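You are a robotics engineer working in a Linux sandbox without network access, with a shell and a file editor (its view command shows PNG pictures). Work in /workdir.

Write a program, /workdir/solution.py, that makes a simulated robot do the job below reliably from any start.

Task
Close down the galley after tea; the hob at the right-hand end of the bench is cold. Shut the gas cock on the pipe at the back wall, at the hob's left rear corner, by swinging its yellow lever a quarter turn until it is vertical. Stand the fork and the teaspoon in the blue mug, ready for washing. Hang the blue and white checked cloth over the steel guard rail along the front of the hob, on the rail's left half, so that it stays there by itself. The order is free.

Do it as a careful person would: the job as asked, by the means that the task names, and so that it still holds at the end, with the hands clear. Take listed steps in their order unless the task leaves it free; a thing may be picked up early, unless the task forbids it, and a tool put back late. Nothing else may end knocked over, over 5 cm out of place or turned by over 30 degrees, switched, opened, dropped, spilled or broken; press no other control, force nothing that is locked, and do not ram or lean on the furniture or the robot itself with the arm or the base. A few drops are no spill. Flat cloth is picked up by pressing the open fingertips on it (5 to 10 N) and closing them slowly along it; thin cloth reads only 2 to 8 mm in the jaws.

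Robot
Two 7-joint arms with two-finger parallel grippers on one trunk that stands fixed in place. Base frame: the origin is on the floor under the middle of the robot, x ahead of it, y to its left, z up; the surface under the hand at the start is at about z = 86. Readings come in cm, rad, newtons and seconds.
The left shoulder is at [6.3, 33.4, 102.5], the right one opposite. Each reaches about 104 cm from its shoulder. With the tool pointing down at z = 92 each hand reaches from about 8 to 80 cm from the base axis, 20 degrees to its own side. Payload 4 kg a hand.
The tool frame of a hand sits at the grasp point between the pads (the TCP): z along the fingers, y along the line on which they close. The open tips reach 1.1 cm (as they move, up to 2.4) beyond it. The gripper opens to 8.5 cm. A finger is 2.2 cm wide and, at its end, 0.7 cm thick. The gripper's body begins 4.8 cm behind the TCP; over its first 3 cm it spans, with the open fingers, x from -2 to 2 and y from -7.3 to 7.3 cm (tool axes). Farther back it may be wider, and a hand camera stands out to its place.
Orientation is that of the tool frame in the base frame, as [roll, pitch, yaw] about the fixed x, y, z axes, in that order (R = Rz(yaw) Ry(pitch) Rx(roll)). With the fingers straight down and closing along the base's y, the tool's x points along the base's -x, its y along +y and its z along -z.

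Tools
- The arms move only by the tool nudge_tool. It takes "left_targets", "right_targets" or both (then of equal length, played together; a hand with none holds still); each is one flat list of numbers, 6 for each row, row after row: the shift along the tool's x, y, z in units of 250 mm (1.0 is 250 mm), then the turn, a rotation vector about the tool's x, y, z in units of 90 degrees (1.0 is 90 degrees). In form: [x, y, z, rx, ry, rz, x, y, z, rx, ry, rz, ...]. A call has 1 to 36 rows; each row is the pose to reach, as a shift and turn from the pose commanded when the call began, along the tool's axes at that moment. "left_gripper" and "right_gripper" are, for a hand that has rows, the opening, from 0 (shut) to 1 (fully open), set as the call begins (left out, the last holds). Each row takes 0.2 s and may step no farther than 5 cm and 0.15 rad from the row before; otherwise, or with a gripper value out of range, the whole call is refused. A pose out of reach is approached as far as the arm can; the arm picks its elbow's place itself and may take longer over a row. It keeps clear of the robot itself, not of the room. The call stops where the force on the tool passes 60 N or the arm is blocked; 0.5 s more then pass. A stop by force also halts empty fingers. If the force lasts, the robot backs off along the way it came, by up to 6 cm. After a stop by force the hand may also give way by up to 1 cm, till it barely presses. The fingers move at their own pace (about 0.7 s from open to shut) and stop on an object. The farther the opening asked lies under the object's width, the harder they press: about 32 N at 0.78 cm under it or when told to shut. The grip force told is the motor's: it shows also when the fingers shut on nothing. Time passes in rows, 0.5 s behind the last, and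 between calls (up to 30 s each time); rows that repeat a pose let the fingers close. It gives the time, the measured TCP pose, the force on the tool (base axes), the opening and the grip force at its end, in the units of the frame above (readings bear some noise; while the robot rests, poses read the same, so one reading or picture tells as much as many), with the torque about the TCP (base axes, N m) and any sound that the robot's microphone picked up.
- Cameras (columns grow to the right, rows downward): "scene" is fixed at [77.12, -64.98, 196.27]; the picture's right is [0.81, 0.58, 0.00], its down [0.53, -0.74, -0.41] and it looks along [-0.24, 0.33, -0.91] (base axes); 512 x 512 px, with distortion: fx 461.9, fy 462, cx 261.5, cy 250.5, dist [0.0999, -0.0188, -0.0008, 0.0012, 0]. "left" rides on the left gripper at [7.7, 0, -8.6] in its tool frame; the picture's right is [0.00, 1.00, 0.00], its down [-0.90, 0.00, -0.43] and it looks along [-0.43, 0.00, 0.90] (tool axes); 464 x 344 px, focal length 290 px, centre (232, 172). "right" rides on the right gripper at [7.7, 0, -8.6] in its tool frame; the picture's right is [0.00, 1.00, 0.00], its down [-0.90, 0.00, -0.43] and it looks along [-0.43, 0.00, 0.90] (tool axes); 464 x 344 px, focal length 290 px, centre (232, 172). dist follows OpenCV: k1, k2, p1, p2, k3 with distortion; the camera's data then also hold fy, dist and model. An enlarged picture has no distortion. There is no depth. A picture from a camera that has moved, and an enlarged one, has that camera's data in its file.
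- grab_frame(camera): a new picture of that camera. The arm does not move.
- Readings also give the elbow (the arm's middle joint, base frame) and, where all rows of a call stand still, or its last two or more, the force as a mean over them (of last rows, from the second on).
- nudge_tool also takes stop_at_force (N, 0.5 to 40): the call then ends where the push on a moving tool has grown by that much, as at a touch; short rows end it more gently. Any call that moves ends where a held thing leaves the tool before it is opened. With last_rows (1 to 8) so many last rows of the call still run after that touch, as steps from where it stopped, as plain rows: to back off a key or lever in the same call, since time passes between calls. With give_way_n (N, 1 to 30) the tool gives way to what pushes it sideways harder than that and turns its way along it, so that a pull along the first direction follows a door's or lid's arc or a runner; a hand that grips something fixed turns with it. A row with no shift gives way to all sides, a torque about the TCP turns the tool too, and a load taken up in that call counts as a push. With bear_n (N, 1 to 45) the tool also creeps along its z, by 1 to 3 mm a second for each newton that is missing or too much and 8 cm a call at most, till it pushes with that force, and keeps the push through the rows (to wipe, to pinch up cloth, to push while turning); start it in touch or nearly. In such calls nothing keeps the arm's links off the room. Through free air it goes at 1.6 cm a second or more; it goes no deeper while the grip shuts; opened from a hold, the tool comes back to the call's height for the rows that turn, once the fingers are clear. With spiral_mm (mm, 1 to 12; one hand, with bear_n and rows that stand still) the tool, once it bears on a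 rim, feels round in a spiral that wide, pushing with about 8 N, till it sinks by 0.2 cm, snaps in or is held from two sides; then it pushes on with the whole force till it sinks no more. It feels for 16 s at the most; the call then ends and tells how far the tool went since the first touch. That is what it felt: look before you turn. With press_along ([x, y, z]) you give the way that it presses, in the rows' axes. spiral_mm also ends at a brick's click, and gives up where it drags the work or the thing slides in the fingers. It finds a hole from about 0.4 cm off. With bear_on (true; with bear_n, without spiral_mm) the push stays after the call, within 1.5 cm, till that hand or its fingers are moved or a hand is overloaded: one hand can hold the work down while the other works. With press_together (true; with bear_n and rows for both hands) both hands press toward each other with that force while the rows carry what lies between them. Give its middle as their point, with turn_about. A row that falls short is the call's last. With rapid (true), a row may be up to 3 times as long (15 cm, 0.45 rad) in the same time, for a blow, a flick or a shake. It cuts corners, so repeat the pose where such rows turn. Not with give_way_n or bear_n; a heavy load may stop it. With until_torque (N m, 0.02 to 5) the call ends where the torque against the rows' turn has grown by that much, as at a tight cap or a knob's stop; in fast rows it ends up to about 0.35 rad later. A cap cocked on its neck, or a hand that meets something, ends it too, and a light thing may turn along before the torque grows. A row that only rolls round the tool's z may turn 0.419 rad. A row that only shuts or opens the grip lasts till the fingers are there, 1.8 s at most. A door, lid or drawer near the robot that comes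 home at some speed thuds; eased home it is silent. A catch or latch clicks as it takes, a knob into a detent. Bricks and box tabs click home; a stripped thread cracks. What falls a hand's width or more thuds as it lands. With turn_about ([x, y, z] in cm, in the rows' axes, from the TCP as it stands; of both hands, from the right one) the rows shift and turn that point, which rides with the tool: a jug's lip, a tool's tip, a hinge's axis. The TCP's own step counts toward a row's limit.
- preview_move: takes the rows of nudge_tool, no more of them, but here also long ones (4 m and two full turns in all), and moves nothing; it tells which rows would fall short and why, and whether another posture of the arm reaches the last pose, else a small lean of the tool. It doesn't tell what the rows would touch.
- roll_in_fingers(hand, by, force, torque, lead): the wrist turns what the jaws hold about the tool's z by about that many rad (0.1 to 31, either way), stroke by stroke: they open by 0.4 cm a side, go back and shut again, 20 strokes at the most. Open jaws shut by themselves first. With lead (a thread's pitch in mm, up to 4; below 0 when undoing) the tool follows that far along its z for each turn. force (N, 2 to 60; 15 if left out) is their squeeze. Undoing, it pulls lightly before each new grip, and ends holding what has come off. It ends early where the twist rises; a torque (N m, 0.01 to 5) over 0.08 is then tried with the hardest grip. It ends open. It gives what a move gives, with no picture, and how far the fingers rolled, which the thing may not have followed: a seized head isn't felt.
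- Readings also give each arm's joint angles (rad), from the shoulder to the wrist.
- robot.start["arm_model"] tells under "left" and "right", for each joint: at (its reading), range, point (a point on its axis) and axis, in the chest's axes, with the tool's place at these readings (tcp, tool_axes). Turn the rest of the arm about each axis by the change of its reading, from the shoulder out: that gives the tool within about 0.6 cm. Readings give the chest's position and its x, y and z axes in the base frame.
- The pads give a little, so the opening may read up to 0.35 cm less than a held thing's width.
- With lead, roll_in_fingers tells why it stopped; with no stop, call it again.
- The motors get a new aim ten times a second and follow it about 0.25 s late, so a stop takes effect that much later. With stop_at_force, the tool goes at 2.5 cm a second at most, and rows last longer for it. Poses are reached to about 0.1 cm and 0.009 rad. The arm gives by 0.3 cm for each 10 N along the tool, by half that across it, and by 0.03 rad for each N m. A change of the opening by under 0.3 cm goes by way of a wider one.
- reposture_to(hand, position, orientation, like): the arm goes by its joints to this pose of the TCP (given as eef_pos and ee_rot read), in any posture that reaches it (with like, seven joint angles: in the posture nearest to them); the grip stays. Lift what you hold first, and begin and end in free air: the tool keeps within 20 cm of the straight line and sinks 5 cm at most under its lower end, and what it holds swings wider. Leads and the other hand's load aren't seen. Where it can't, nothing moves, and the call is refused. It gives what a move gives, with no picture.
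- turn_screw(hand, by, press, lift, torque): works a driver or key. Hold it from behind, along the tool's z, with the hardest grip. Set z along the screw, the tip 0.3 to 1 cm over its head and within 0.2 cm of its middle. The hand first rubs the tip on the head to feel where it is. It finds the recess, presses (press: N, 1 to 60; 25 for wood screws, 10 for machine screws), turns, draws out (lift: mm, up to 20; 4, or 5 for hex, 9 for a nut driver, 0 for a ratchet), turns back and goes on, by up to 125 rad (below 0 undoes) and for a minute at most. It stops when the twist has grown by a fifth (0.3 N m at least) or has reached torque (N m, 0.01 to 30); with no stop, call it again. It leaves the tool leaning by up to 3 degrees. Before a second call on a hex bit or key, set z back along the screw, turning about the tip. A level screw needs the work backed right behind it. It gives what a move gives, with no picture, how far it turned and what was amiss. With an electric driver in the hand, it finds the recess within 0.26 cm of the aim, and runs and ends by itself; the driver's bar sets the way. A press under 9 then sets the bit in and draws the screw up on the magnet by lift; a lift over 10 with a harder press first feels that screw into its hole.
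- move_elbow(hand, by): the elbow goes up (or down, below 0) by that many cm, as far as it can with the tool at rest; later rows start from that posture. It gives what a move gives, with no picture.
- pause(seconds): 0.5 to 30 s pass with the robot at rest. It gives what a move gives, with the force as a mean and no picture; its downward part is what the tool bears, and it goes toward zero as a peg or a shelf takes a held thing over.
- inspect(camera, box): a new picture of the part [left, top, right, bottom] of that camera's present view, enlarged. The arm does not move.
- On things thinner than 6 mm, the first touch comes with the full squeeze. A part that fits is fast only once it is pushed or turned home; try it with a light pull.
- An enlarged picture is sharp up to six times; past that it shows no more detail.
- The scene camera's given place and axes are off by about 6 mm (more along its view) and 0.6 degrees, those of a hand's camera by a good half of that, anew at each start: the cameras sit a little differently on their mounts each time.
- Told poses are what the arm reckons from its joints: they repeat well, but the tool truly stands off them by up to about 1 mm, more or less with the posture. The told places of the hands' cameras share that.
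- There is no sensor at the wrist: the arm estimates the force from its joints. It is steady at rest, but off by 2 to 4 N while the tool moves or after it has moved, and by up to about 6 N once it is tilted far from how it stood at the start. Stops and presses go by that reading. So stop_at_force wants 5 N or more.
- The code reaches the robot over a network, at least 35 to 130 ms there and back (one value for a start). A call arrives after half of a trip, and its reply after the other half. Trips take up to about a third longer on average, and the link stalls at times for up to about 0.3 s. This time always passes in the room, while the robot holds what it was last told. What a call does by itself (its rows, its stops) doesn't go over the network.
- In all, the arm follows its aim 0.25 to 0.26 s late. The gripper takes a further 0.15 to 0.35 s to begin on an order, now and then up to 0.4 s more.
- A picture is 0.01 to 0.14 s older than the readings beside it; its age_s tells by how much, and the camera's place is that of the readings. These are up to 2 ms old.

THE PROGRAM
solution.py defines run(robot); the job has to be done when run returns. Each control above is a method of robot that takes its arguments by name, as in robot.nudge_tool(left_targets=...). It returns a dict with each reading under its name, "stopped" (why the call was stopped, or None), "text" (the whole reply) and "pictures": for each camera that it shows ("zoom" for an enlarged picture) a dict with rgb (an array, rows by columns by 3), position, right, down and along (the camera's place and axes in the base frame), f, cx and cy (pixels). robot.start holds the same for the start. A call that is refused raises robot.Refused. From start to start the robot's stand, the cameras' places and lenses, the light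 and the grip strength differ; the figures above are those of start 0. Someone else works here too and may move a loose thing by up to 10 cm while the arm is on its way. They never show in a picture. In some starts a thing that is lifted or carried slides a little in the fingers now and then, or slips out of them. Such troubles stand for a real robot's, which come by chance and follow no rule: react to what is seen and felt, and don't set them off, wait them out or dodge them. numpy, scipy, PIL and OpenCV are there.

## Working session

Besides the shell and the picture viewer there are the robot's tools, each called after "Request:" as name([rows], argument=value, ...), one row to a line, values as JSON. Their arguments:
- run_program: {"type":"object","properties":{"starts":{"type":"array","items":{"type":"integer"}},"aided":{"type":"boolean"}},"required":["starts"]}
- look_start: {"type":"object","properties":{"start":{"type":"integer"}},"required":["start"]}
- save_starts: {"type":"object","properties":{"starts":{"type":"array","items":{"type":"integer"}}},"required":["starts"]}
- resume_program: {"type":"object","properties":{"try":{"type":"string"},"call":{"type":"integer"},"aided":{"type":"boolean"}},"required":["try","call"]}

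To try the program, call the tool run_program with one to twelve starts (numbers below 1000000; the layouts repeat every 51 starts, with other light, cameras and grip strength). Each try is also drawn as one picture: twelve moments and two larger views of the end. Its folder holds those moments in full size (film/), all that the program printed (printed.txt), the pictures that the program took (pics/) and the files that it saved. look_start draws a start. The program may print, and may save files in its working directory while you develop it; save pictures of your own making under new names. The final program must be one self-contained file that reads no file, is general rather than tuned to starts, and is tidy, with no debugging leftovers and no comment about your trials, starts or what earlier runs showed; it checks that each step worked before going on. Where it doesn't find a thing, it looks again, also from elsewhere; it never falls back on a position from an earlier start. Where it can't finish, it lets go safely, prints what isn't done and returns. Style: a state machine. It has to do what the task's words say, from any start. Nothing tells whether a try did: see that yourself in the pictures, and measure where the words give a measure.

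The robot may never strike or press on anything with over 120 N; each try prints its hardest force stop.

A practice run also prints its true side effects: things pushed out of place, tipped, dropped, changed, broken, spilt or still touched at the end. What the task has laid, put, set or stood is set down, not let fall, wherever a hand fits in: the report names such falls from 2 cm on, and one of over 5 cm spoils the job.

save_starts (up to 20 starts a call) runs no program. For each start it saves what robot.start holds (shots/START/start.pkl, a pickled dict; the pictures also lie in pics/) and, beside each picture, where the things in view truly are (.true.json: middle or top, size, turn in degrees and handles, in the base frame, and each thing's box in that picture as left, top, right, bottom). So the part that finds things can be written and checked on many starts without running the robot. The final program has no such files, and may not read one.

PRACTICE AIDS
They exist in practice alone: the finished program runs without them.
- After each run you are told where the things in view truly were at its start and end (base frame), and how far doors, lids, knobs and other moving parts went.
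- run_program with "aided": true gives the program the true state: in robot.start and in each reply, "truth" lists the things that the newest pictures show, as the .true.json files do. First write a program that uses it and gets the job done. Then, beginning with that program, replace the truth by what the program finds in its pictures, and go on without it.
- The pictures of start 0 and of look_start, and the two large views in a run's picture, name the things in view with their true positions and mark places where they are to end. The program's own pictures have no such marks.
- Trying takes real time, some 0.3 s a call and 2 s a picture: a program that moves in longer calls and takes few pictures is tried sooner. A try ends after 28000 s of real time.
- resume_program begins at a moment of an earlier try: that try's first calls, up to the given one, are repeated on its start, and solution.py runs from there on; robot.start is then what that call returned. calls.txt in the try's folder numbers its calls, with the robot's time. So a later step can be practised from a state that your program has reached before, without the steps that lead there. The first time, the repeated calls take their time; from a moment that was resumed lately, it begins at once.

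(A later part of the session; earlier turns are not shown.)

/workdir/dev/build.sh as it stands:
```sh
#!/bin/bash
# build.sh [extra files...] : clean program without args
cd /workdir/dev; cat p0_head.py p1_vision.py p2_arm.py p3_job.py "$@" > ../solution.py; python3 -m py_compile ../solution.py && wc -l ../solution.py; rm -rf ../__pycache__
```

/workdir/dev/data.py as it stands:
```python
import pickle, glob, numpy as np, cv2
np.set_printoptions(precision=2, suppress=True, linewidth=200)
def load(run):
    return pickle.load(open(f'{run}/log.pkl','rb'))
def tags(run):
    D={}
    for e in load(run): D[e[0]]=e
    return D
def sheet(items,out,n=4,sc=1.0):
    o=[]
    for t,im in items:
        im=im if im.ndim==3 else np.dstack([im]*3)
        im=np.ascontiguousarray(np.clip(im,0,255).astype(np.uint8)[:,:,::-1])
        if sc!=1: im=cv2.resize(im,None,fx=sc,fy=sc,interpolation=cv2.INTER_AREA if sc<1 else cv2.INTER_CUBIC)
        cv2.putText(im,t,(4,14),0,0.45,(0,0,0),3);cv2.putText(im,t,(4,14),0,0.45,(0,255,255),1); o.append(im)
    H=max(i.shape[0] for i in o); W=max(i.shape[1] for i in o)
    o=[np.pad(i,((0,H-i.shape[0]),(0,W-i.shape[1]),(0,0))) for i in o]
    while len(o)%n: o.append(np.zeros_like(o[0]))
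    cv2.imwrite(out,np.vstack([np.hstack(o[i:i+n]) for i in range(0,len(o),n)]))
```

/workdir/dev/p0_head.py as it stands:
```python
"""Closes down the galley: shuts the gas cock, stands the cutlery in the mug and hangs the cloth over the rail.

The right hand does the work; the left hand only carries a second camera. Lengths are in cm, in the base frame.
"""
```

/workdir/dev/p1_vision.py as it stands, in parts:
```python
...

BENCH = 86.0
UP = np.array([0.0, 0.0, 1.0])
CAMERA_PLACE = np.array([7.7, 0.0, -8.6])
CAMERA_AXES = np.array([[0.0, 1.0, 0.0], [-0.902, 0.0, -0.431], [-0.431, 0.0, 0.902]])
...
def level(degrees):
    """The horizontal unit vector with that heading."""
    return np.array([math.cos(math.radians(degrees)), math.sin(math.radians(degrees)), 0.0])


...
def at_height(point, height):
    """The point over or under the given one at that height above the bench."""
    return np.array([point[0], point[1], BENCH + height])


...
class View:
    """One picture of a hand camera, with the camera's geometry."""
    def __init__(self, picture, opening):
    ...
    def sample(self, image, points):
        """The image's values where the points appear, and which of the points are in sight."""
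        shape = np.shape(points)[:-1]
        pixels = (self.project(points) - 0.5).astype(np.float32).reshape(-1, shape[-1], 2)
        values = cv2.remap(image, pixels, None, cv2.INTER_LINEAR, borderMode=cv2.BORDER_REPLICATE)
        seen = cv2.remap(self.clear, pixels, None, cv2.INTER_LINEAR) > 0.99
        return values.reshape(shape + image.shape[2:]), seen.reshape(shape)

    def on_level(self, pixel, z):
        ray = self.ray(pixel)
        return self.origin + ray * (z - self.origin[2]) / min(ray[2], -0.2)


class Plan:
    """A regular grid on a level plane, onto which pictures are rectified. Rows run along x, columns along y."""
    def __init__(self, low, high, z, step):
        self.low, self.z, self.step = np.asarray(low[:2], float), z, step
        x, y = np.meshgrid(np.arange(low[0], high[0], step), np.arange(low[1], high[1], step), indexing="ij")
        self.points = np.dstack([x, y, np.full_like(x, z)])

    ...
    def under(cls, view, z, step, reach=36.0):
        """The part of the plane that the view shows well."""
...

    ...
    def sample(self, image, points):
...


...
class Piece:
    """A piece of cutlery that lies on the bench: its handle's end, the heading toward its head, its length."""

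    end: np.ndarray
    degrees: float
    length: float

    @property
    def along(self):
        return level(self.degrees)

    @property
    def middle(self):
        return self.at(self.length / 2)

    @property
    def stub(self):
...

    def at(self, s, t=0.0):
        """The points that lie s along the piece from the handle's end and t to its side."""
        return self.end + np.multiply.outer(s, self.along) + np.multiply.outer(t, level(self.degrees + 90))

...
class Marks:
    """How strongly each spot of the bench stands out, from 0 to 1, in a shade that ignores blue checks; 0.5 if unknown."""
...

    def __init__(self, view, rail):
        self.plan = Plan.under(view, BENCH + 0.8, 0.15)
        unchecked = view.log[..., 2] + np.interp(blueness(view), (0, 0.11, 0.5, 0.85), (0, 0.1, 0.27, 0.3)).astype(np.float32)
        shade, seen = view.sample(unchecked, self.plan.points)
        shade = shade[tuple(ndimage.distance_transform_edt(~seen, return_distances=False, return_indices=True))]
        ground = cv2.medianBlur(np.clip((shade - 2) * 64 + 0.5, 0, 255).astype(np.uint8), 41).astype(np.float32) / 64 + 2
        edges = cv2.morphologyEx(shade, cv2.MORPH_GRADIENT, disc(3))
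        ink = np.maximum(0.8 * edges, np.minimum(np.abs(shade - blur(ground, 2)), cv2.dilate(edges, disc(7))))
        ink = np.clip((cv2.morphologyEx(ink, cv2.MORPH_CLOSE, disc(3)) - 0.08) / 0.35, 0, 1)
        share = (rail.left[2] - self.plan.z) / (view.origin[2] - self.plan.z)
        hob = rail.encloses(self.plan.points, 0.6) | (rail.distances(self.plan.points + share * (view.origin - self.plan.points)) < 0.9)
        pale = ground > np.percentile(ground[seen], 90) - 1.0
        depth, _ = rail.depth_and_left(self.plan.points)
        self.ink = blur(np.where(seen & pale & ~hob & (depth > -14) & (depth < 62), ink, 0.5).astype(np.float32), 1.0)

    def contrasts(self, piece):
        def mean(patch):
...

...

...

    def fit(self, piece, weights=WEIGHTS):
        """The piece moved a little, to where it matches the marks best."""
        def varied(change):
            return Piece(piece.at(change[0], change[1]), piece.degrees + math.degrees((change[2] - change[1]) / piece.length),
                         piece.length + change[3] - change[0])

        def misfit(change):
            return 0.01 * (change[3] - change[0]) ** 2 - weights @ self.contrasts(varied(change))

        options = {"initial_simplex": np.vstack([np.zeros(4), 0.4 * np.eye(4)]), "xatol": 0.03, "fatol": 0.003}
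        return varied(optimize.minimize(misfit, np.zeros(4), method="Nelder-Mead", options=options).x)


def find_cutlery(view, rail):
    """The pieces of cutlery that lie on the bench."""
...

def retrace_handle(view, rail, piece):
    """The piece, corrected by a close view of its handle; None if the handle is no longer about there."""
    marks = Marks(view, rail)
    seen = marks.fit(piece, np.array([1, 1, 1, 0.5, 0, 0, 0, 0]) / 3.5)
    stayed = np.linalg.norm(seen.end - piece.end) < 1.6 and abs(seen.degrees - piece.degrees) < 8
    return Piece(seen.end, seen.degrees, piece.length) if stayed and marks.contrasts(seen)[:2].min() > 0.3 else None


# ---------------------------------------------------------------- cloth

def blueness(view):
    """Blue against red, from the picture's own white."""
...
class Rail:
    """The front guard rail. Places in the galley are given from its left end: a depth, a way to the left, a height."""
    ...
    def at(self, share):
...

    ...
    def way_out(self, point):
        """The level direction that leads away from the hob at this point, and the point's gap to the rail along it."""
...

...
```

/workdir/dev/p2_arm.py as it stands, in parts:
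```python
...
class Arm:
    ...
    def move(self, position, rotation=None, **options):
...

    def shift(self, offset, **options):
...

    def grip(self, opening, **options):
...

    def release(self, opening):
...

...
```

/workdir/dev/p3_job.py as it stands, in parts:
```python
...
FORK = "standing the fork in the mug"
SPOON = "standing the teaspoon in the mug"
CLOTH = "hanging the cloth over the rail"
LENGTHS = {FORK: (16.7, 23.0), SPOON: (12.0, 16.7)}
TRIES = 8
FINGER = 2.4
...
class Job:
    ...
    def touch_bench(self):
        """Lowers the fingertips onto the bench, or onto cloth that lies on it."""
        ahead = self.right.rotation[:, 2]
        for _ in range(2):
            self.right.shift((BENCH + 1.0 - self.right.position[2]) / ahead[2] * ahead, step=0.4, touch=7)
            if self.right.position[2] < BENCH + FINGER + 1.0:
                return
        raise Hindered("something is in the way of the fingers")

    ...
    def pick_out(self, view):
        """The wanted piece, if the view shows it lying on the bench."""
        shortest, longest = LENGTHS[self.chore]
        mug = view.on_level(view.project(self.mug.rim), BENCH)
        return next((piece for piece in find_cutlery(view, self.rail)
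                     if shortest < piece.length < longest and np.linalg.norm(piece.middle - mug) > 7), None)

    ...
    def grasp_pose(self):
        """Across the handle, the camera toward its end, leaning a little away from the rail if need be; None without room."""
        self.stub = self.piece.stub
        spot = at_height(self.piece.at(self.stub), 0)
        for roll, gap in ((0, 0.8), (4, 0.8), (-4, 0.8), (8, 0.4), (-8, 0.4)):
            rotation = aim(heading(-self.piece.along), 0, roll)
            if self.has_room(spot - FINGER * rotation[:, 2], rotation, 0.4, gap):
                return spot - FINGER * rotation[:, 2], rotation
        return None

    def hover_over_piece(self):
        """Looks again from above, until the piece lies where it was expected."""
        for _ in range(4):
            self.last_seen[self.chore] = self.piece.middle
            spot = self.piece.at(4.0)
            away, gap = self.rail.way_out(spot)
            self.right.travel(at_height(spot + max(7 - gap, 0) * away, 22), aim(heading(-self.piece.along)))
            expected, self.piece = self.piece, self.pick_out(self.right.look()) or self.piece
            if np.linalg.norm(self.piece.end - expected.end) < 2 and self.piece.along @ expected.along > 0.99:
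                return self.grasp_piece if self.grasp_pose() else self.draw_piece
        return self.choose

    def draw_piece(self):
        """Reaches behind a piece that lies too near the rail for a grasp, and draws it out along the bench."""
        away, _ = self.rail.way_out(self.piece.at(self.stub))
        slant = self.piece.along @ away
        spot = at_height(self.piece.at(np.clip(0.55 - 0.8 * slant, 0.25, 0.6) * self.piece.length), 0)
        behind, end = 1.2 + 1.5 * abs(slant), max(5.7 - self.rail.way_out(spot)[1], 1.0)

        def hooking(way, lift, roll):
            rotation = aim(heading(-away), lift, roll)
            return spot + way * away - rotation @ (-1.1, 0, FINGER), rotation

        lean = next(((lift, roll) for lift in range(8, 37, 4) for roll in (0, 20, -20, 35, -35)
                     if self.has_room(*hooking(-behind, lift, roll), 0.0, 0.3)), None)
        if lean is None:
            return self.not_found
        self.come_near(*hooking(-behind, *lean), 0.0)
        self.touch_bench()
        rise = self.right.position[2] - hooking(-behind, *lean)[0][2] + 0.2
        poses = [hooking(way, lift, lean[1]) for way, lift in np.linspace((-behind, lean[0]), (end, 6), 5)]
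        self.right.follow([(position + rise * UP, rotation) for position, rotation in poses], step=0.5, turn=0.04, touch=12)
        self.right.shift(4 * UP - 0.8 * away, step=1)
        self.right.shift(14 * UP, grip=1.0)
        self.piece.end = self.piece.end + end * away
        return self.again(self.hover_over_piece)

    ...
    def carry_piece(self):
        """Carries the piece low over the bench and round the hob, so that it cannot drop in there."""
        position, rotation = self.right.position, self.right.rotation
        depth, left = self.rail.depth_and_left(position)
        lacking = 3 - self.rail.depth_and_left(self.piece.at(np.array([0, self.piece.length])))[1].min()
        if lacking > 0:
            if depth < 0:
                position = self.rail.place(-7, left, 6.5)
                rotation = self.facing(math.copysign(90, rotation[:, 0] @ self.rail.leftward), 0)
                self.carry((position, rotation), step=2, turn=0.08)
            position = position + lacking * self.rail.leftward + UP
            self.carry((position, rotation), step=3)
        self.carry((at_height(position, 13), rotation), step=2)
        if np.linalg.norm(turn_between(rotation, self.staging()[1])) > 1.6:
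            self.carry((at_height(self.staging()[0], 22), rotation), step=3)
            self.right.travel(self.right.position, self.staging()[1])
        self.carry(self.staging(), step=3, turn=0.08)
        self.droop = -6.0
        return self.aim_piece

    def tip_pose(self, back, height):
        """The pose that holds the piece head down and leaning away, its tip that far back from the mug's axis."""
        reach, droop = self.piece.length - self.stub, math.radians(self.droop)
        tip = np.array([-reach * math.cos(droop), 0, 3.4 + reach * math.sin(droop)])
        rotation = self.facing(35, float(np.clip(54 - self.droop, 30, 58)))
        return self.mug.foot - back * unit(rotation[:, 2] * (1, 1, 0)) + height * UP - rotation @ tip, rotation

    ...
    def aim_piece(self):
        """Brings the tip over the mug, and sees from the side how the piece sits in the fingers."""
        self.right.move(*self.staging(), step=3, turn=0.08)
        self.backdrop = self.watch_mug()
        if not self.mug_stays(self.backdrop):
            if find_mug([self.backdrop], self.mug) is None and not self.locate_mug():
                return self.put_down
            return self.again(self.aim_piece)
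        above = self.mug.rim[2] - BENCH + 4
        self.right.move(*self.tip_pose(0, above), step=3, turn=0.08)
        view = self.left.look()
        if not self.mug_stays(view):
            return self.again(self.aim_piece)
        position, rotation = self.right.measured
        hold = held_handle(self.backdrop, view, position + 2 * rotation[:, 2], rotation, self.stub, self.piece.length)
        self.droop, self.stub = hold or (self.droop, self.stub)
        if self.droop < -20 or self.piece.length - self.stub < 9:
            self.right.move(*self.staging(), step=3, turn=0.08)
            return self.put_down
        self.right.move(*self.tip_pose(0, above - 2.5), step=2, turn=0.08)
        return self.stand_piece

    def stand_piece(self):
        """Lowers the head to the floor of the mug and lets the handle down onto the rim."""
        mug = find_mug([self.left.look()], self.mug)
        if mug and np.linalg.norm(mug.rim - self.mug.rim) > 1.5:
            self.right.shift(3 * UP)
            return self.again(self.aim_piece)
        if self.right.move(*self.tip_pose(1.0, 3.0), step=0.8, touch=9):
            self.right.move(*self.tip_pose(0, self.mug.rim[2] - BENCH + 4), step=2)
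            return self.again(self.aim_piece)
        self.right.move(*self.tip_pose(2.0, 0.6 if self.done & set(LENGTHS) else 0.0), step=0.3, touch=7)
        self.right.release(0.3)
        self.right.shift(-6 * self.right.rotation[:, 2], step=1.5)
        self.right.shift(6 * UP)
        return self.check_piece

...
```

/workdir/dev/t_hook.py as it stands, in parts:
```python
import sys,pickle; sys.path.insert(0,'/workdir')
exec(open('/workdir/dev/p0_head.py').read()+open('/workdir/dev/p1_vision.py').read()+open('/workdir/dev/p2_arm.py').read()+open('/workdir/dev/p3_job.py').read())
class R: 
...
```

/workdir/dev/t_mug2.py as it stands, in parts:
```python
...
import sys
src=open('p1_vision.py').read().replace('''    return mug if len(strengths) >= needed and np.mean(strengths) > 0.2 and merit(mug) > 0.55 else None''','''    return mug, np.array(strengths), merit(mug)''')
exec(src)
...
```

```bash
cd /workdir/dev
python3 - <<'E'
import re
s=open('p1_vision.py').read()
old=s[s.index('    @property\n    def stub'):s.index('    def at(self, s, t=0.0)')]
s=s.replace(old,'''    def lengthened(self, length):
        """The piece with its handle drawn out to that length, where the end was not seen."""
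        return Piece(self.at(min(self.length - length, 0.0)), self.degrees, max(self.length, length))

''')
old=s[s.index('def retrace_handle'):s.index('# ---------------------------------------------------------------- cloth')]
s=s.replace(old,'''def retrace_handle(view, rail, piece):
    """The piece, set right sideways by a close view of its handle; None if the handle is no longer about there."""
    marks = Marks(view, rail)
    line = marks.fit(piece, np.array([0, 1, 1, 1, 0, 0, 0, 0]) / 3)
    seen = Piece(line.at((piece.end - line.end) @ line.along), line.degrees, piece.length)
    outer, middle, inner = marks.contrasts(seen)[1:4]
    stayed = np.linalg.norm(seen.at(STUB) - piece.at(STUB)) < 1.3 and abs(seen.degrees - piece.degrees) < 8
    return seen if stayed and min(middle, max(outer, inner)) > 0.3 else None


''')
s=s.replace("BENCH = 86.0\n","BENCH = 86.0\nSTUB = 6.0\n")
open('p1_vision.py','w').write(s)
E
cat > t_re.py <<'E'
from data import *
import sys
from multiprocessing import Pool
exec(open('p1_vision.py').read())
def things(t): 
    if t is None: return []
    return t['things'] if isinstance(t,dict) else t
S=[]
for run in sorted(glob.glob('../runs/010_*')):
    dy=[0,10,5][int(run.split('start')[1])%3]
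    for tag,pic,T,p,R,o in load(run):
        if tag.startswith('P2'):
            name=tag[2:]; S.append((run[-7:],name,pic,o,dy,T[name]['centre'],T[name]['yaw'],p[2]))
for run in sorted(glob.glob('../runs/01[5-9]_*')+glob.glob('../runs/02[0-2]_*')):
    try: P=load(run)
    except Exception: continue
    dy=[0,10,5][int(run.split('start')[1])%3]
    for i,(st,side,pic,o,meas,T) in enumerate(P):
        t=next((x for x in things(T) if x['name']=='teaspoon'),None)
        if st=='grasp_piece' and t and side=='right' and 3<o<3.8 and np.linalg.norm(np.array(t['centre'])[:2]-meas[0][:2])<6: S.append((run[8:]+f' {i}','teaspoon',pic,o,dy,t['centre'],t['yaw'],meas[0][2],meas[1]))
def f(e):
    n,name,pic,o,dy,c,yaw,z=e[:8]
    if len(e)>8 and level(yaw)@e[8][:,0]>0: yaw+=180
    rail=Rail(np.array([38,-36.4+dy,94]),np.array([38,-84+dy,94]))
    L={'fork':19.5,'teaspoon':14}[name]; T=Piece(at_height(np.array(c)-level(yaw)*L/2,.8),yaw,L); v=View(pic,o); out=[]
    for ds,dt,da in ((0,0,0),(.6,.4,2),(-.6,-.4,-3),(0,2,0),(0,-4,0)):
        s=retrace_handle(v,rail,Piece(T.at(ds,dt),yaw+da,L))
        out.append(None if s is None else np.round([(s.at(6)-T.end)@level(yaw+90),s.degrees-yaw],1))
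    return n,name,round(z,1),Marks(v,rail).contrasts(T)[1:4],out
with Pool(8) as p: R=p.map(f,S)
print(len(R))
for n,name,z,c,out in R:
    bad=any(o is None or abs(o[0])>0.45 or abs(o[1])>3 for o in out[:3]) or any(o is not None for o in out[3:])
    if bad or name=='fork': print(n,name[:4],z,c,*out)
E
python3 t_re.py | cut -c1-170 | head -70
```

```text
235
_start1 fork 92.0 [0.98 0.81 0.79] [0.1 0.7] [0.1 0.7] [0.1 0.6] None None
start12 fork 92.0 [0.96 0.87 0.83] [-0.   0.9] [-0.  1.] [-0.  1.] None None
start15 fork 92.0 [0.99 0.88 0.81] [0. 1.] [0.  1.1] [0. 1.] None None
_start2 fork 92.0 [0.98 0.87 0.84] [-0.   0.7] [-0.   0.7] [-0.   0.7] None None
_start3 fork 92.0 [0.92 0.72 0.09] [ 0.2 -1.8] [ 0.2 -2.1] [ 0.2 -1.8] None None
_start3 fork 92.0 [0.96 0.86 0.82] [0.2 0.7] [0.2 0.8] [0.2 0.7] None None
_start5 fork 92.1 [0.97 0.91 0.79] [-0.   0.1] [-0.  0.] [-0.  1.] None None
_start7 fork 92.1 [0.97 0.67 0.69] [-0.2 -0.8] [-0.1 -1.2] [-0.2 -0.5] None None
_start9 fork 92.0 [0.97 0.73 0.69] [0.3 0.9] [0.3 0.9] [0.3 0.9] None None
015_start19 6 teas 92.4 [0.97 0.61 0.21] [-0.3 -4. ] [-0.4 -3.8] [-0.3 -3.9] None None
015_start19 7 teas 88.3 [0.64 0.43 0.27] [-0.3 -2.8] [-0.3 -2.8] [-0.3 -3.3] None None
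015_start19 14 teas 92.4 [0.9  0.7  0.24] [-0.2 -3.1] [-0.3 -3.6] [-0.2 -3.6] None None
015_start20 6 teas 92.4 [0.89 0.84 0.49] [-0.2 -4.2] [-0.2 -4. ] [-0.1 -4.2] None None
015_start20 7 teas 88.3 [0.7  0.49 0.04] [-0.2 -3. ] [-0.3 -3.2] [-0.2 -3.1] None None
015_start20 14 teas 92.4 [0.78 0.75 0.28] [-0.2 -3.7] [-0.3 -4.3] [-0.2 -2.9] None None
015_start20 15 teas 88.3 [0.55 0.17 0.  ] None None None None None
016_start21 30 teas 92.4 [0.85 0.76 0.66] [ 0.  -3.6] [ 0.  -3.7] [ 0.1 -3.6] None None
016_start22 17 teas 92.3 [0.94 0.86 0.56] [0.1 3.9] [0.2 4.5] [0.1 3.5] None None
016_start22 18 teas 88.6 [0.69 0.59 0.61] [0.1 4.4] [0.2 4.1] [0.1 4.2] None None
016_start22 25 teas 92.3 [0.83 0.59 0.47] [-0.1 -6.4] None [-0.  -6.4] None None
017_start23 9 teas 88.4 [0.61 0.53 0.81] [0.  4.2] [0.  4.3] [-0.   4.2] None None
017_start24 2 teas 92.4 [0.97 0.74 0.65] [ 0.2 -0. ] [ 0.2 -0.7] [ 0.2 -0.6] None [-4.4  0.8]
017_start24 8 teas 92.4 [0.89 0.78 0.73] [ 0.2 -1.4] [ 0.1 -1.3] [ 0.2 -1.1] None [-3.9  4.1]
018_start24 2 teas 92.4 [0.97 0.74 0.68] [ 0.2 -0.7] [0.2 0. ] [ 0.2 -0.7] None [-4.4  1. ]
018_start24 8 teas 92.4 [0.92 0.8  0.77] [ 0.1 -1.1] [ 0.1 -1.3] [ 0.1 -1.2] None [-4.1  3.5]
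018_start24 24 teas 92.4 [0.46 0.75 0.7 ] [0.2 0.1] [0.2 2.2] [ 0.3 -3.4] None None
018_start29 3 teas 88.4 [0.7  0.59 0.75] [0.1 1.3] [0.1 3.3] [0.1 1.3] None None
018_start29 20 teas 92.4 [0.52 0.64 0.71] [ 0.2 -3.8] [ 0.2 -3.8] [ 0.3 -3.8] None None
018_start29 21 teas 88.9 [0.31 0.37 0.62] [ 0.2 -3.8] [ 0.2 -3.6] [ 0.3 -3.8] None None
018_start29 26 teas 88.9 [0.56 0.48 0.5 ] [ 0.  -4.3] [-0.  -4.1] [ 0.1 -3.7] None None
019_start20 3 teas 88.5 [0.76 0.34 0.03] [-0.2 -0.2] None [-0.2 -0.1] None None
019_start20 4 teas 99.5 [0.74 0.92 0.98] [-0.2  3.1] [-0.2  3.4] [-0.2  3.1] None None
019_start20 6 teas 99.5 [0.84 0.92 0.99] [-0.1  3.2] [-0.1  3.3] [-0.2  3.2] None None
019_start20 8 teas 99.5 [0.79 0.92 0.92] [-0.1  3.3] [-0.1  3.3] [-0.1  3.3] None None
019_start20 14 teas 99.5 [ 0.37  0.65 -0.02] None None None None None
019_start20 16 teas 99.5 [0.9  0.44 0.11] [-0.3 -2.7] [-0.4 -2.1] [-0.3 -2.8] [1.8 4.2] None
019_start20 18 teas 99.6 [0.93 0.82 0.28] [-0.4 -2.9] [-0.4 -2.9] [-0.4 -3.1] None None
019_start20 20 teas 99.5 [0.65 0.15 0.4 ] [-0.3  3.8] [-0.3  3.8] [-0.5  1.7] None None
019_start20 22 teas 99.5 [0.31 0.46 0.46] [-0.3  4.3] [-0.2  4.2] [-0.3  4.7] None None
019_start20 24 teas 99.5 [0.17 0.64 0.51] [-0.   7.6] [0.1 7.5] None None None
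019_start20 26 teas 99.4 [0.5  0.57 0.32] [-0.2  2.8] [-0.2  2.6] [-0.2  3.1] [2.5 6. ] None
019_start20 28 teas 99.6 [0.3  0.68 0.06] None None None None None
019_start20 32 teas 99.6 [0.16 0.44 0.9 ] [-0.   0.5] [-0.   0.4] None None None
020_start20 6 teas 99.5 [0.82 0.93 0.98] [-0.1  2.9] [-0.1  3.1] [-0.1  2.9] None None
020_start20 14 teas 99.6 [0.8  0.91 0.98] [-0.1  3.2] [-0.1  3.1] [-0.2  3. ] None None
020_start20 22 teas 99.5 [0.8  0.91 0.99] [-0.1  3.2] [-0.1  3.2] [-0.2  3. ] None None
020_start20 26 teas 99.4 [0.85 0.96 0.98] [-0.   3.6] [-0.   3.5] [-0.1  3.5] None None
020_start29 26 teas 99.6 [0.8  0.68 0.41] [0.5 2.8] [0.5 2.7] [0.4 2.7] None None
020_start29 28 teas 99.5 [0.56 0.3  0.17] None [ 0.6 -2.3] None None None
020_start29 30 teas 99.6 [0.54 0.35 0.34] [1.1 6.9] [1.2 6.7] None [1.1 6.8] None
020_start29 32 teas 99.5 [0.36 0.33 0.59] [ 0.1 -1.8] [ 0.1 -1.8] [ 0.1 -1.8] [2.3 4.5] None
020_start29 34 teas 99.5 [0.58 0.25 0.33] [ 0.3 -0.3] [ 0.3 -0.1] [ 0.3 -0.4] [1.5 6.3] None
020_start29 36 teas 99.5 [0.81 0.78 0.69] [ 0.  -1.8] [ 0.  -2.5] [ 0.1 -2.3] [ 2.6 -4.5] None
022_start0 3 teas 92.4 [0.74 0.48 0.3 ] [-0.4  0.1] [-0.4  0. ] [-0.4  0. ] None [-4.5  2. ]
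022_start0 4 teas 88.3 [0.52 0.22 0.05] [-0.5 -1.9] [-0.5 -1.9] [-0.5 -2. ] None None
022_start0 8 teas 92.3 [0.87 0.85 0.45] [-0.4 -0.1] [-0.4 -0.3] [-0.4 -0.6] None [-4.1  4.8]
022_start0 9 teas 88.3 [0.87 0.62 0.3 ] [-0.3  0.4] [-0.3  0.2] [-0.3  0.4] None [-3.8  6.6]
022_start0 19 teas 92.4 [0.96 0.66 0.06] [-0.4 -4.1] [-0.5 -4.5] [-0.4 -4.2] None None
022_start0 26 teas 92.4 [0.59 0.42 0.1 ] [-0.5 -1.2] [-0.5 -1. ] [-0.5 -1.3] None None
022_start0 30 teas 92.4 [0.91 0.95 0.52] [-0.3  0.6] [-0.3  0.4] [-0.3  0.5] None [-4.5  1.6]
022_start0 31 teas 88.3 [0.9  0.76 0.45] [-0.2  1.5] [0.  3.9] None None [-4.2  3.1]
022_start0 34 teas 92.4 [0.91 0.95 0.49] [-0.3 -0. ] [-0.3  0. ] [-0.3  0.1] None [-4.5  2.2]
022_start0 35 teas 88.3 [0.91 0.75 0.46] [-0.2  1.4] [-0.2  0.9] [0.  4.7] None [-4.   5.5]
022_start0 38 teas 92.4 [0.88 0.64 0.56] [-0.3  0.2] [-0.3  0.4] [-0.3 -0. ] None [-4.4  2.3]
022_start0 48 teas 92.4 [0.87 0.91 0.41] [-0.3  0.4] [-0.3  0.5] [-0.3  0.2] None [-4.5  2.2]
022_start0 49 teas 88.4 [0.89 0.68 0.33] [-0.4  0.1] [-0.3 -0. ] [-0.3  0.7] None [-4.3  3.8]
022_start0 52 teas 92.4 [0.89 0.91 0.4 ] [-0.4 -1.2] [-0.4 -1.1] [-0.3 -1. ] None [-4.7  2.3]
022_start0 53 teas 88.5 [0.9  0.77 0.34] [-0.3 -0. ] [0.  3.9] [-0.   4.1] None [-4.4  2.9]
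022_start0 58 teas 92.4 [0.87 0.7  0.47] [-0.3  0.1] [-0.3 -0.1] [-0.3 -0.6] None [-4.   0.6]
```

```bash
cd /workdir/dev; python3 - <<'E'
s=open('p1_vision.py').read()
old=s[s.index('def retrace_handle'):s.index('# ---------------------------------------------------------------- cloth')]
s=s.replace(old,'''def retrace_handle(view, rail, piece):
    """The piece, set right sideways by a close view of its handle; None if the handle is no longer about there."""
    marks = Marks(view, rail)
    options = [Piece(piece.at(0.0, offset), piece.degrees, piece.length) for offset in np.linspace(-1.2, 1.2, 25)]
    scores = [np.sort(marks.contrasts(option)[1:4])[1:].mean() for option in options]
    return options[np.argmax(scores)] if max(scores) > 0.33 else None


''')
s=s.replace("def fit(self, piece, weights=WEIGHTS):","def fit(self, piece):").replace("** 2 - weights @ self.contrasts","** 2 - self.WEIGHTS @ self.contrasts")
s=s.replace("STUB = 6.0\n","")
open('p1_vision.py','w').write(s)
t=open('t_re.py').read()
t=t.replace("(.6,.4,2),(-.6,-.4,-3),(0,2,0),(0,-4,0)","(.6,.4,2),(-.6,-.4,-3),(0,2.3,0),(0,-2.3,0)").replace("abs(o[1])>3","abs(o[1])>4").replace("or name=='fork'","").replace(">0.45",">0.55")
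open('t_re.py','w').write(t)
E
python3 t_re.py | cut -c1-170 | head -70
```

```text
235
015_start19 6 teas 92.4 [0.97 0.61 0.21] [-0.2  0. ] [-0.1  2. ] [-0.3 -3. ] None [-3.2  0. ]
015_start20 15 teas 88.3 [0.55 0.17 0.  ] [0. 0.] None [-0.1 -3. ] None None
018_start29 20 teas 92.4 [0.52 0.64 0.71] [0.4 0. ] [0.5 2. ] [ 0.3 -3. ] [1.1 0. ] None
018_start29 21 teas 88.9 [0.31 0.37 0.62] [0.3 0. ] [0.1 2. ] [ 0.3 -3. ] [1.1 0. ] None
019_start20 16 teas 99.5 [0.9  0.44 0.11] [-0.2  0. ] [-0.2  2. ] [-0.3 -3. ] [1.7 0. ] None
019_start20 20 teas 99.5 [0.65 0.15 0.4 ] [-0.5  0. ] [-0.4  2. ] [-0.7 -3. ] [2.1 0. ] [-1.1  0. ]
019_start20 22 teas 99.5 [0.31 0.46 0.46] [-0.4  0. ] [-0.3  2. ] [-0.5 -3. ] [1.8 0. ] None
019_start20 24 teas 99.5 [0.17 0.64 0.51] [0. 0.] [-0.2  2. ] [-0. -3.] [3. 0.] None
019_start20 26 teas 99.4 [0.5  0.57 0.32] [-0.3  0. ] [-0.2  2. ] [-0.5 -3. ] [2.2 0. ] None
019_start20 28 teas 99.6 [0.3  0.68 0.06] [-0.1  0. ] [0.1 2. ] [ 0.1 -3. ] [1.9 0. ] None
019_start20 30 teas 99.5 [0.36 0.64 0.47] [-0.1  0. ] [-0.1  2. ] [-0.1 -3. ] [3.5 0. ] None
020_start29 26 teas 99.6 [0.8  0.68 0.41] [0.4 0. ] [0.5 2. ] [ 0.5 -3. ] [3.5 0. ] None
020_start29 28 teas 99.5 [0.56 0.3  0.17] [0.7 0. ] [0.9 2. ] [ 0.5 -3. ] [1.1 0. ] None
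020_start29 30 teas 99.6 [0.54 0.35 0.34] [0.8 0. ] [0.9 2. ] [ 0.5 -3. ] [1.1 0. ] None
020_start29 32 teas 99.5 [0.36 0.33 0.59] [0.1 0. ] [1.8 2. ] [ 0.1 -3. ] [2.3 0. ] None
020_start29 34 teas 99.5 [0.58 0.25 0.33] [0.3 0. ] [0.4 2. ] [ 0.2 -3. ] [1.4 0. ] None
020_start29 36 teas 99.5 [0.81 0.78 0.69] [0.1 0. ] [0.2 2. ] [-0. -3.] [2.5 0. ] None
022_start0 3 teas 92.4 [0.74 0.48 0.3 ] [-0.4  0. ] [-0.4  2. ] [-0.6 -3. ] None None
022_start0 19 teas 92.4 [0.96 0.66 0.06] [-0.3  0. ] [-0.3  2. ] [-0.4 -3. ] [2.4 0. ] None
022_start12 7 teas 92.4 [0.57 0.75 0.62] [-0.5  0. ] [-0.4  2. ] [-0.6 -3. ] None [-1.1  0. ]
022_start12 8 teas 88.4 [0.64 0.63 0.15] [-0.4  0. ] [-0.3  2. ] [-0.6 -3. ] None None
022_start12 13 teas 92.4 [0.58 0.81 0.67] [-0.4  0. ] [-0.3  2. ] [-0.6 -3. ] None None
022_start12 14 teas 88.4 [0.61 0.62 0.13] [-0.4  0. ] [-0.3  2. ] [-0.6 -3. ] None None
022_start12 18 teas 88.3 [0.62 0.09 0.02] [-0.3  0. ] None [-0.5 -3. ] None None
022_start12 22 teas 88.4 [0.57 0.11 0.01] [-0.4  0. ] [-0.3  2. ] [-0.6 -3. ] None None
022_start12 35 teas 88.3 [0.69 0.11 0.01] [-0.2  0. ] None [-0.4 -3. ] None None
022_start12 39 teas 92.3 [0.44 0.4  0.19] [-0.5  0. ] [-0.4  2. ] [-0.6 -3. ] None None
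022_start12 40 teas 88.4 [0.43 0.25 0.  ] [-0.4  0. ] [-0.3  2. ] [-0.6 -3. ] None None
022_start12 44 teas 92.4 [0.37 0.81 0.58] [-0.5  0. ] [-0.4  2. ] [-0.7 -3. ] None [-1.1  0. ]
022_start12 45 teas 88.2 [0.48 0.49 0.  ] [-0.5  0. ] [-0.4  2. ] [-0.7 -3. ] None [-1.1  0. ]
```

```bash
cd /workdir/dev; cat > t_ink.py <<'E'
from data import *
import sys
exec(open('p1_vision.py').read())
items=[]
for a in sys.argv[1:]:
    run,i=a.split(':'); i=int(i); P=load('../runs/'+run); st,side,pic,o,meas,T=P[i]
    dy=[0,10,5][int(run.split('start')[1])%3]
    rail=Rail(np.array([38,-36.4+dy,94]),np.array([38,-84+dy,94])); v=View(pic,o); M=Marks(v,rail)
    h,w=pic['rgb'].shape[:2]; pts=np.array([[v.on_level((u,vv),BENCH+.8) for u in range(0,w,2)] for vv in range(0,h,2)])
    ink=cv2.resize(M.plan.sample(M.ink,pts),(w,h))
    items+= [(a,pic['rgb']),('ink',ink*255)]
sheet(items,'s1.png',n=4,sc=0.75)
E
python3 t_ink.py 022_start12:18 015_start20:15 022_start12:40 022_start12:39
```

```text
(no output)
```

View /workdir/dev/s1.png

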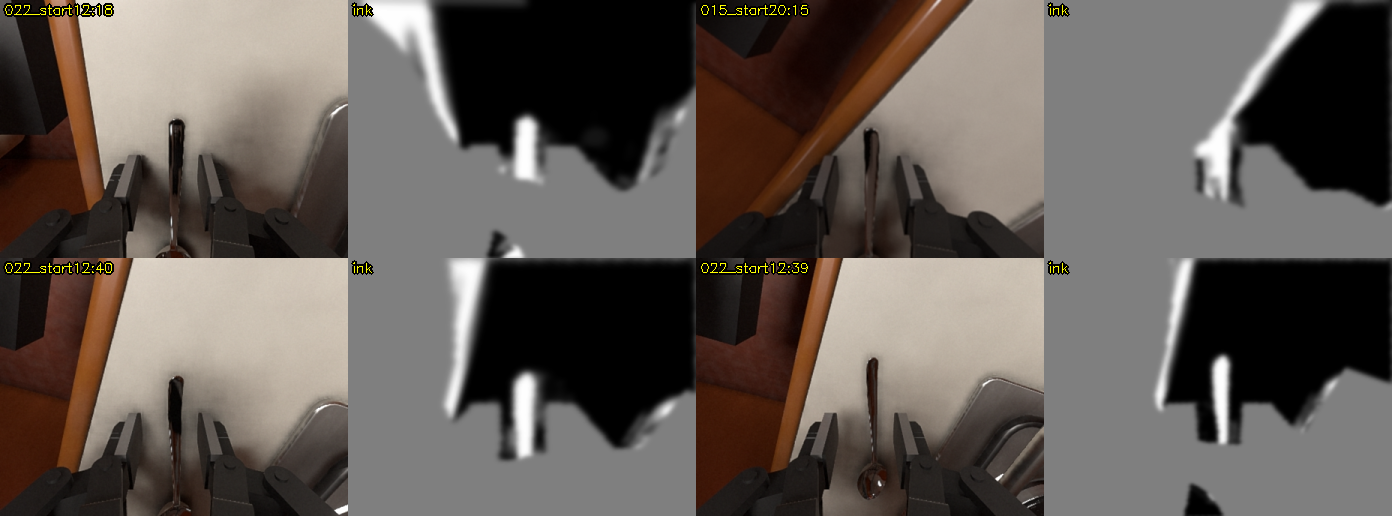

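```bash
cd /workdir/dev; python3 - <<'E'
s=open('p1_vision.py').read()
s=s.replace("def __init__(self, view, rail):\n        self.plan = Plan.under(view, BENCH + 0.8, 0.15)","def __init__(self, view, rail, shadow=1.0):\n        self.plan = Plan.under(view, BENCH + 0.8, 0.15)")
s=s.replace("np.percentile(ground[seen], 90) - 1.0","np.percentile(ground[seen], 90) - shadow")
s=s.replace("    marks = Marks(view, rail)\n    options","    marks = Marks(view, rail, shadow=2.5)\n    options")
open('p1_vision.py','w').write(s)
t=open('t_re.py').read()
t=t.replace("Marks(v,rail).","Marks(v,rail,2.5).").replace("print(len(R))","print(len(R), np.percentile([np.sort(r[3])[1:].mean() for r in R if r[2]<95],[0,1,5,50]))").replace("    if bad","    if z>95: continue\n    if bad").replace(">0.55",">0.65")
open('t_re.py','w').write(t)
E
python3 t_re.py | cut -c1-170 | head -70
```

```text
235 [0.37 0.43 0.5  0.78]
015_start20 15 teas 88.3 [0.51 0.2  0.53] [-0.1  0. ] [-0.1  2. ] [-0.7 -3. ] None None
018_start29 20 teas 92.4 [0.52 0.64 0.71] [0.4 0. ] [0.5 2. ] [ 0.3 -3. ] [1.1 0. ] None
018_start29 21 teas 88.9 [0.31 0.37 0.62] [0.3 0. ] [0.1 2. ] [ 0.3 -3. ] [1.1 0. ] None
022_start0 19 teas 92.4 [0.96 0.66 0.06] [-0.3  0. ] [-0.3  2. ] [-0.4 -3. ] [2.4 0. ] None
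022_start12 7 teas 92.4 [0.57 0.75 0.62] [-0.5  0. ] [-0.4  2. ] [-0.6 -3. ] None [-1.1  0. ]
022_start12 44 teas 92.4 [0.37 0.81 0.6 ] [-0.5  0. ] [-0.4  2. ] [-0.7 -3. ] None [-1.1  0. ]
022_start12 45 teas 88.2 [0.48 0.48 0.36] [-0.6  0. ] [-0.4  2. ] [-0.7 -3. ] None [-1.1  0. ]
```

```bash
cd /workdir/dev; python3 - <<'E'
s=open('p3_job.py').read()
def rep(a,b):
    global s
    assert s.count(a)==1,(a,s.count(a))
    s=s.replace(a,b)
rep("LENGTHS = {FORK: (16.7, 23.0), SPOON: (12.0, 16.7)}","LENGTHS = {FORK: (16.7, 19.0, 23.0), SPOON: (10.5, 13.5, 16.7)}\nSTUB = 6.0")
rep("""        shortest, longest = LENGTHS[self.chore]
""","""        shortest, usual, longest = LENGTHS[self.chore]
""")
rep("return next((piece for piece in find_cutlery(view, self.rail)","return next((piece.lengthened(usual) for piece in find_cutlery(view, self.rail)")
rep("""        self.stub = self.piece.stub
        spot = at_height(self.piece.at(self.stub), 0)
""","""        spot = at_height(self.piece.at(STUB), 0)
""")
rep("spot = self.piece.at(4.0)","spot = self.piece.at(STUB)")
rep("self.rail.way_out(self.piece.at(self.stub))","self.rail.way_out(self.piece.at(STUB))")
rep("        self.droop = -6.0\n","        self.droop, self.stub = DROOP, STUB\n")
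rep("STUB = 6.0\n","STUB = 6.0\nDROOP = -6.0\n")
rep("""        reach, droop = self.piece.length - self.stub, math.radians(self.droop)
        tip = np.array([-reach * math.cos(droop), 0, 3.4 + reach * math.sin(droop)])
""","""        reach, pivot = self.piece.length - self.stub, math.radians(self.droop - DROOP)
        tip = np.array([-reach * math.cos(pivot), 0, 2.0 + reach * math.sin(pivot)])
""")
rep("self.piece.length - self.stub < 9:","self.piece.length - self.stub < 6:")
rep("""        self.right.move(*self.tip_pose(2.0, 0.6 if self.done & set(LENGTHS) else 0.0), step=0.3, touch=7)
        self.right.release(0.3)
""","""        clearance = max(0.8 * (9.7 - self.piece.length + self.stub), 0.3)
        self.right.move(*self.tip_pose(1.8, clearance), step=0.3, touch=7)
        self.right.release(0.25)
""")
rep("if self.right.move(*self.tip_pose(1.0, 3.0), step=0.8, touch=9):","if self.right.move(*self.tip_pose(0.8, 3.5), step=0.8, touch=9):")
rep("""            if self.right.position[2] < BENCH + FINGER + 1.0:
""","""            if self.right.position[2] < BENCH + FINGER + 1.5:
""")
rep("""        self.touch_bench()
        if checks:
""","""        self.touch_bench()
        if self.right.position[2] > BENCH + FINGER + 0.6:
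            self.right.shift(0.5 * UP)
            self.right.grip(0.2)
            self.touch_bench()
        if checks:
""")
open('p3_job.py','w').write(s)
E
grep -n "stub\|STUB" p3_job.py; sed -n '/def held_handle/,/^def new/p' p1_vision.py | head -30
```

```text
10:STUB = 6.0
28:        self.piece = self.stub = self.droop = None
271:        spot = at_height(self.piece.at(STUB), 0)
282:            spot = self.piece.at(STUB)
292:        away, _ = self.rail.way_out(self.piece.at(STUB))
363:        self.droop, self.stub = DROOP, STUB
368:        reach, pivot = self.piece.length - self.stub, math.radians(self.droop - DROOP)
395:        hold = held_handle(self.backdrop, view, position + 2 * rotation[:, 2], rotation, self.stub, self.piece.length)
396:        self.droop, self.stub = hold or (self.droop, self.stub)
397:        if self.droop < -20 or self.piece.length - self.stub < 6:
412:        clearance = max(0.8 * (9.7 - self.piece.length + self.stub), 0.3)
def held_handle(before, after, pinch, tool, stub, length):
    """How a held handle lies in the tool's x-z plane: its pivot in degrees and the stub that juts out behind."""
    change = fine_change(before, after)
    reach = np.concatenate([np.arange(0.4 - stub, -1.5, 0.15), np.arange(2.0, 0.65 * length - stub, 0.15)])
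    offsets, pivots = np.arange(-1.8, 1.81, 0.1), np.arange(-40, 41)

    def evidence(degrees, reach):
        along = -math.cos(math.radians(degrees)) * tool[:, 0] + math.sin(math.radians(degrees)) * tool[:, 2]
        values, _ = after.sample(change, pinch + offsets[:, None, None] * tool[:, 2] + reach[None, :, None] * along)
        return values[7:-7] - (values[:-14] + values[14:]) / 2

    scores = np.array([evidence(degrees, reach).mean(1) for degrees in pivots])
    turn, offset = np.unravel_index(np.argmax(scores), scores.shape)
    if scores.max() < 0.06:
        return None
    behind = np.arange(1.2, stub + 3, 0.1)
    rows = evidence(pivots[turn], -behind)[max(offset - 3, 0):offset + 4].max(0)
    last = np.argmax(np.cumsum(rows - 0.4 * scores.max()))
    return float(pivots[turn]), float(behind[last])


def new_handle(before, after, mug):
```

```bash
cd /workdir; dev/build.sh hook.py
```

```text
1345 ../solution.py
```

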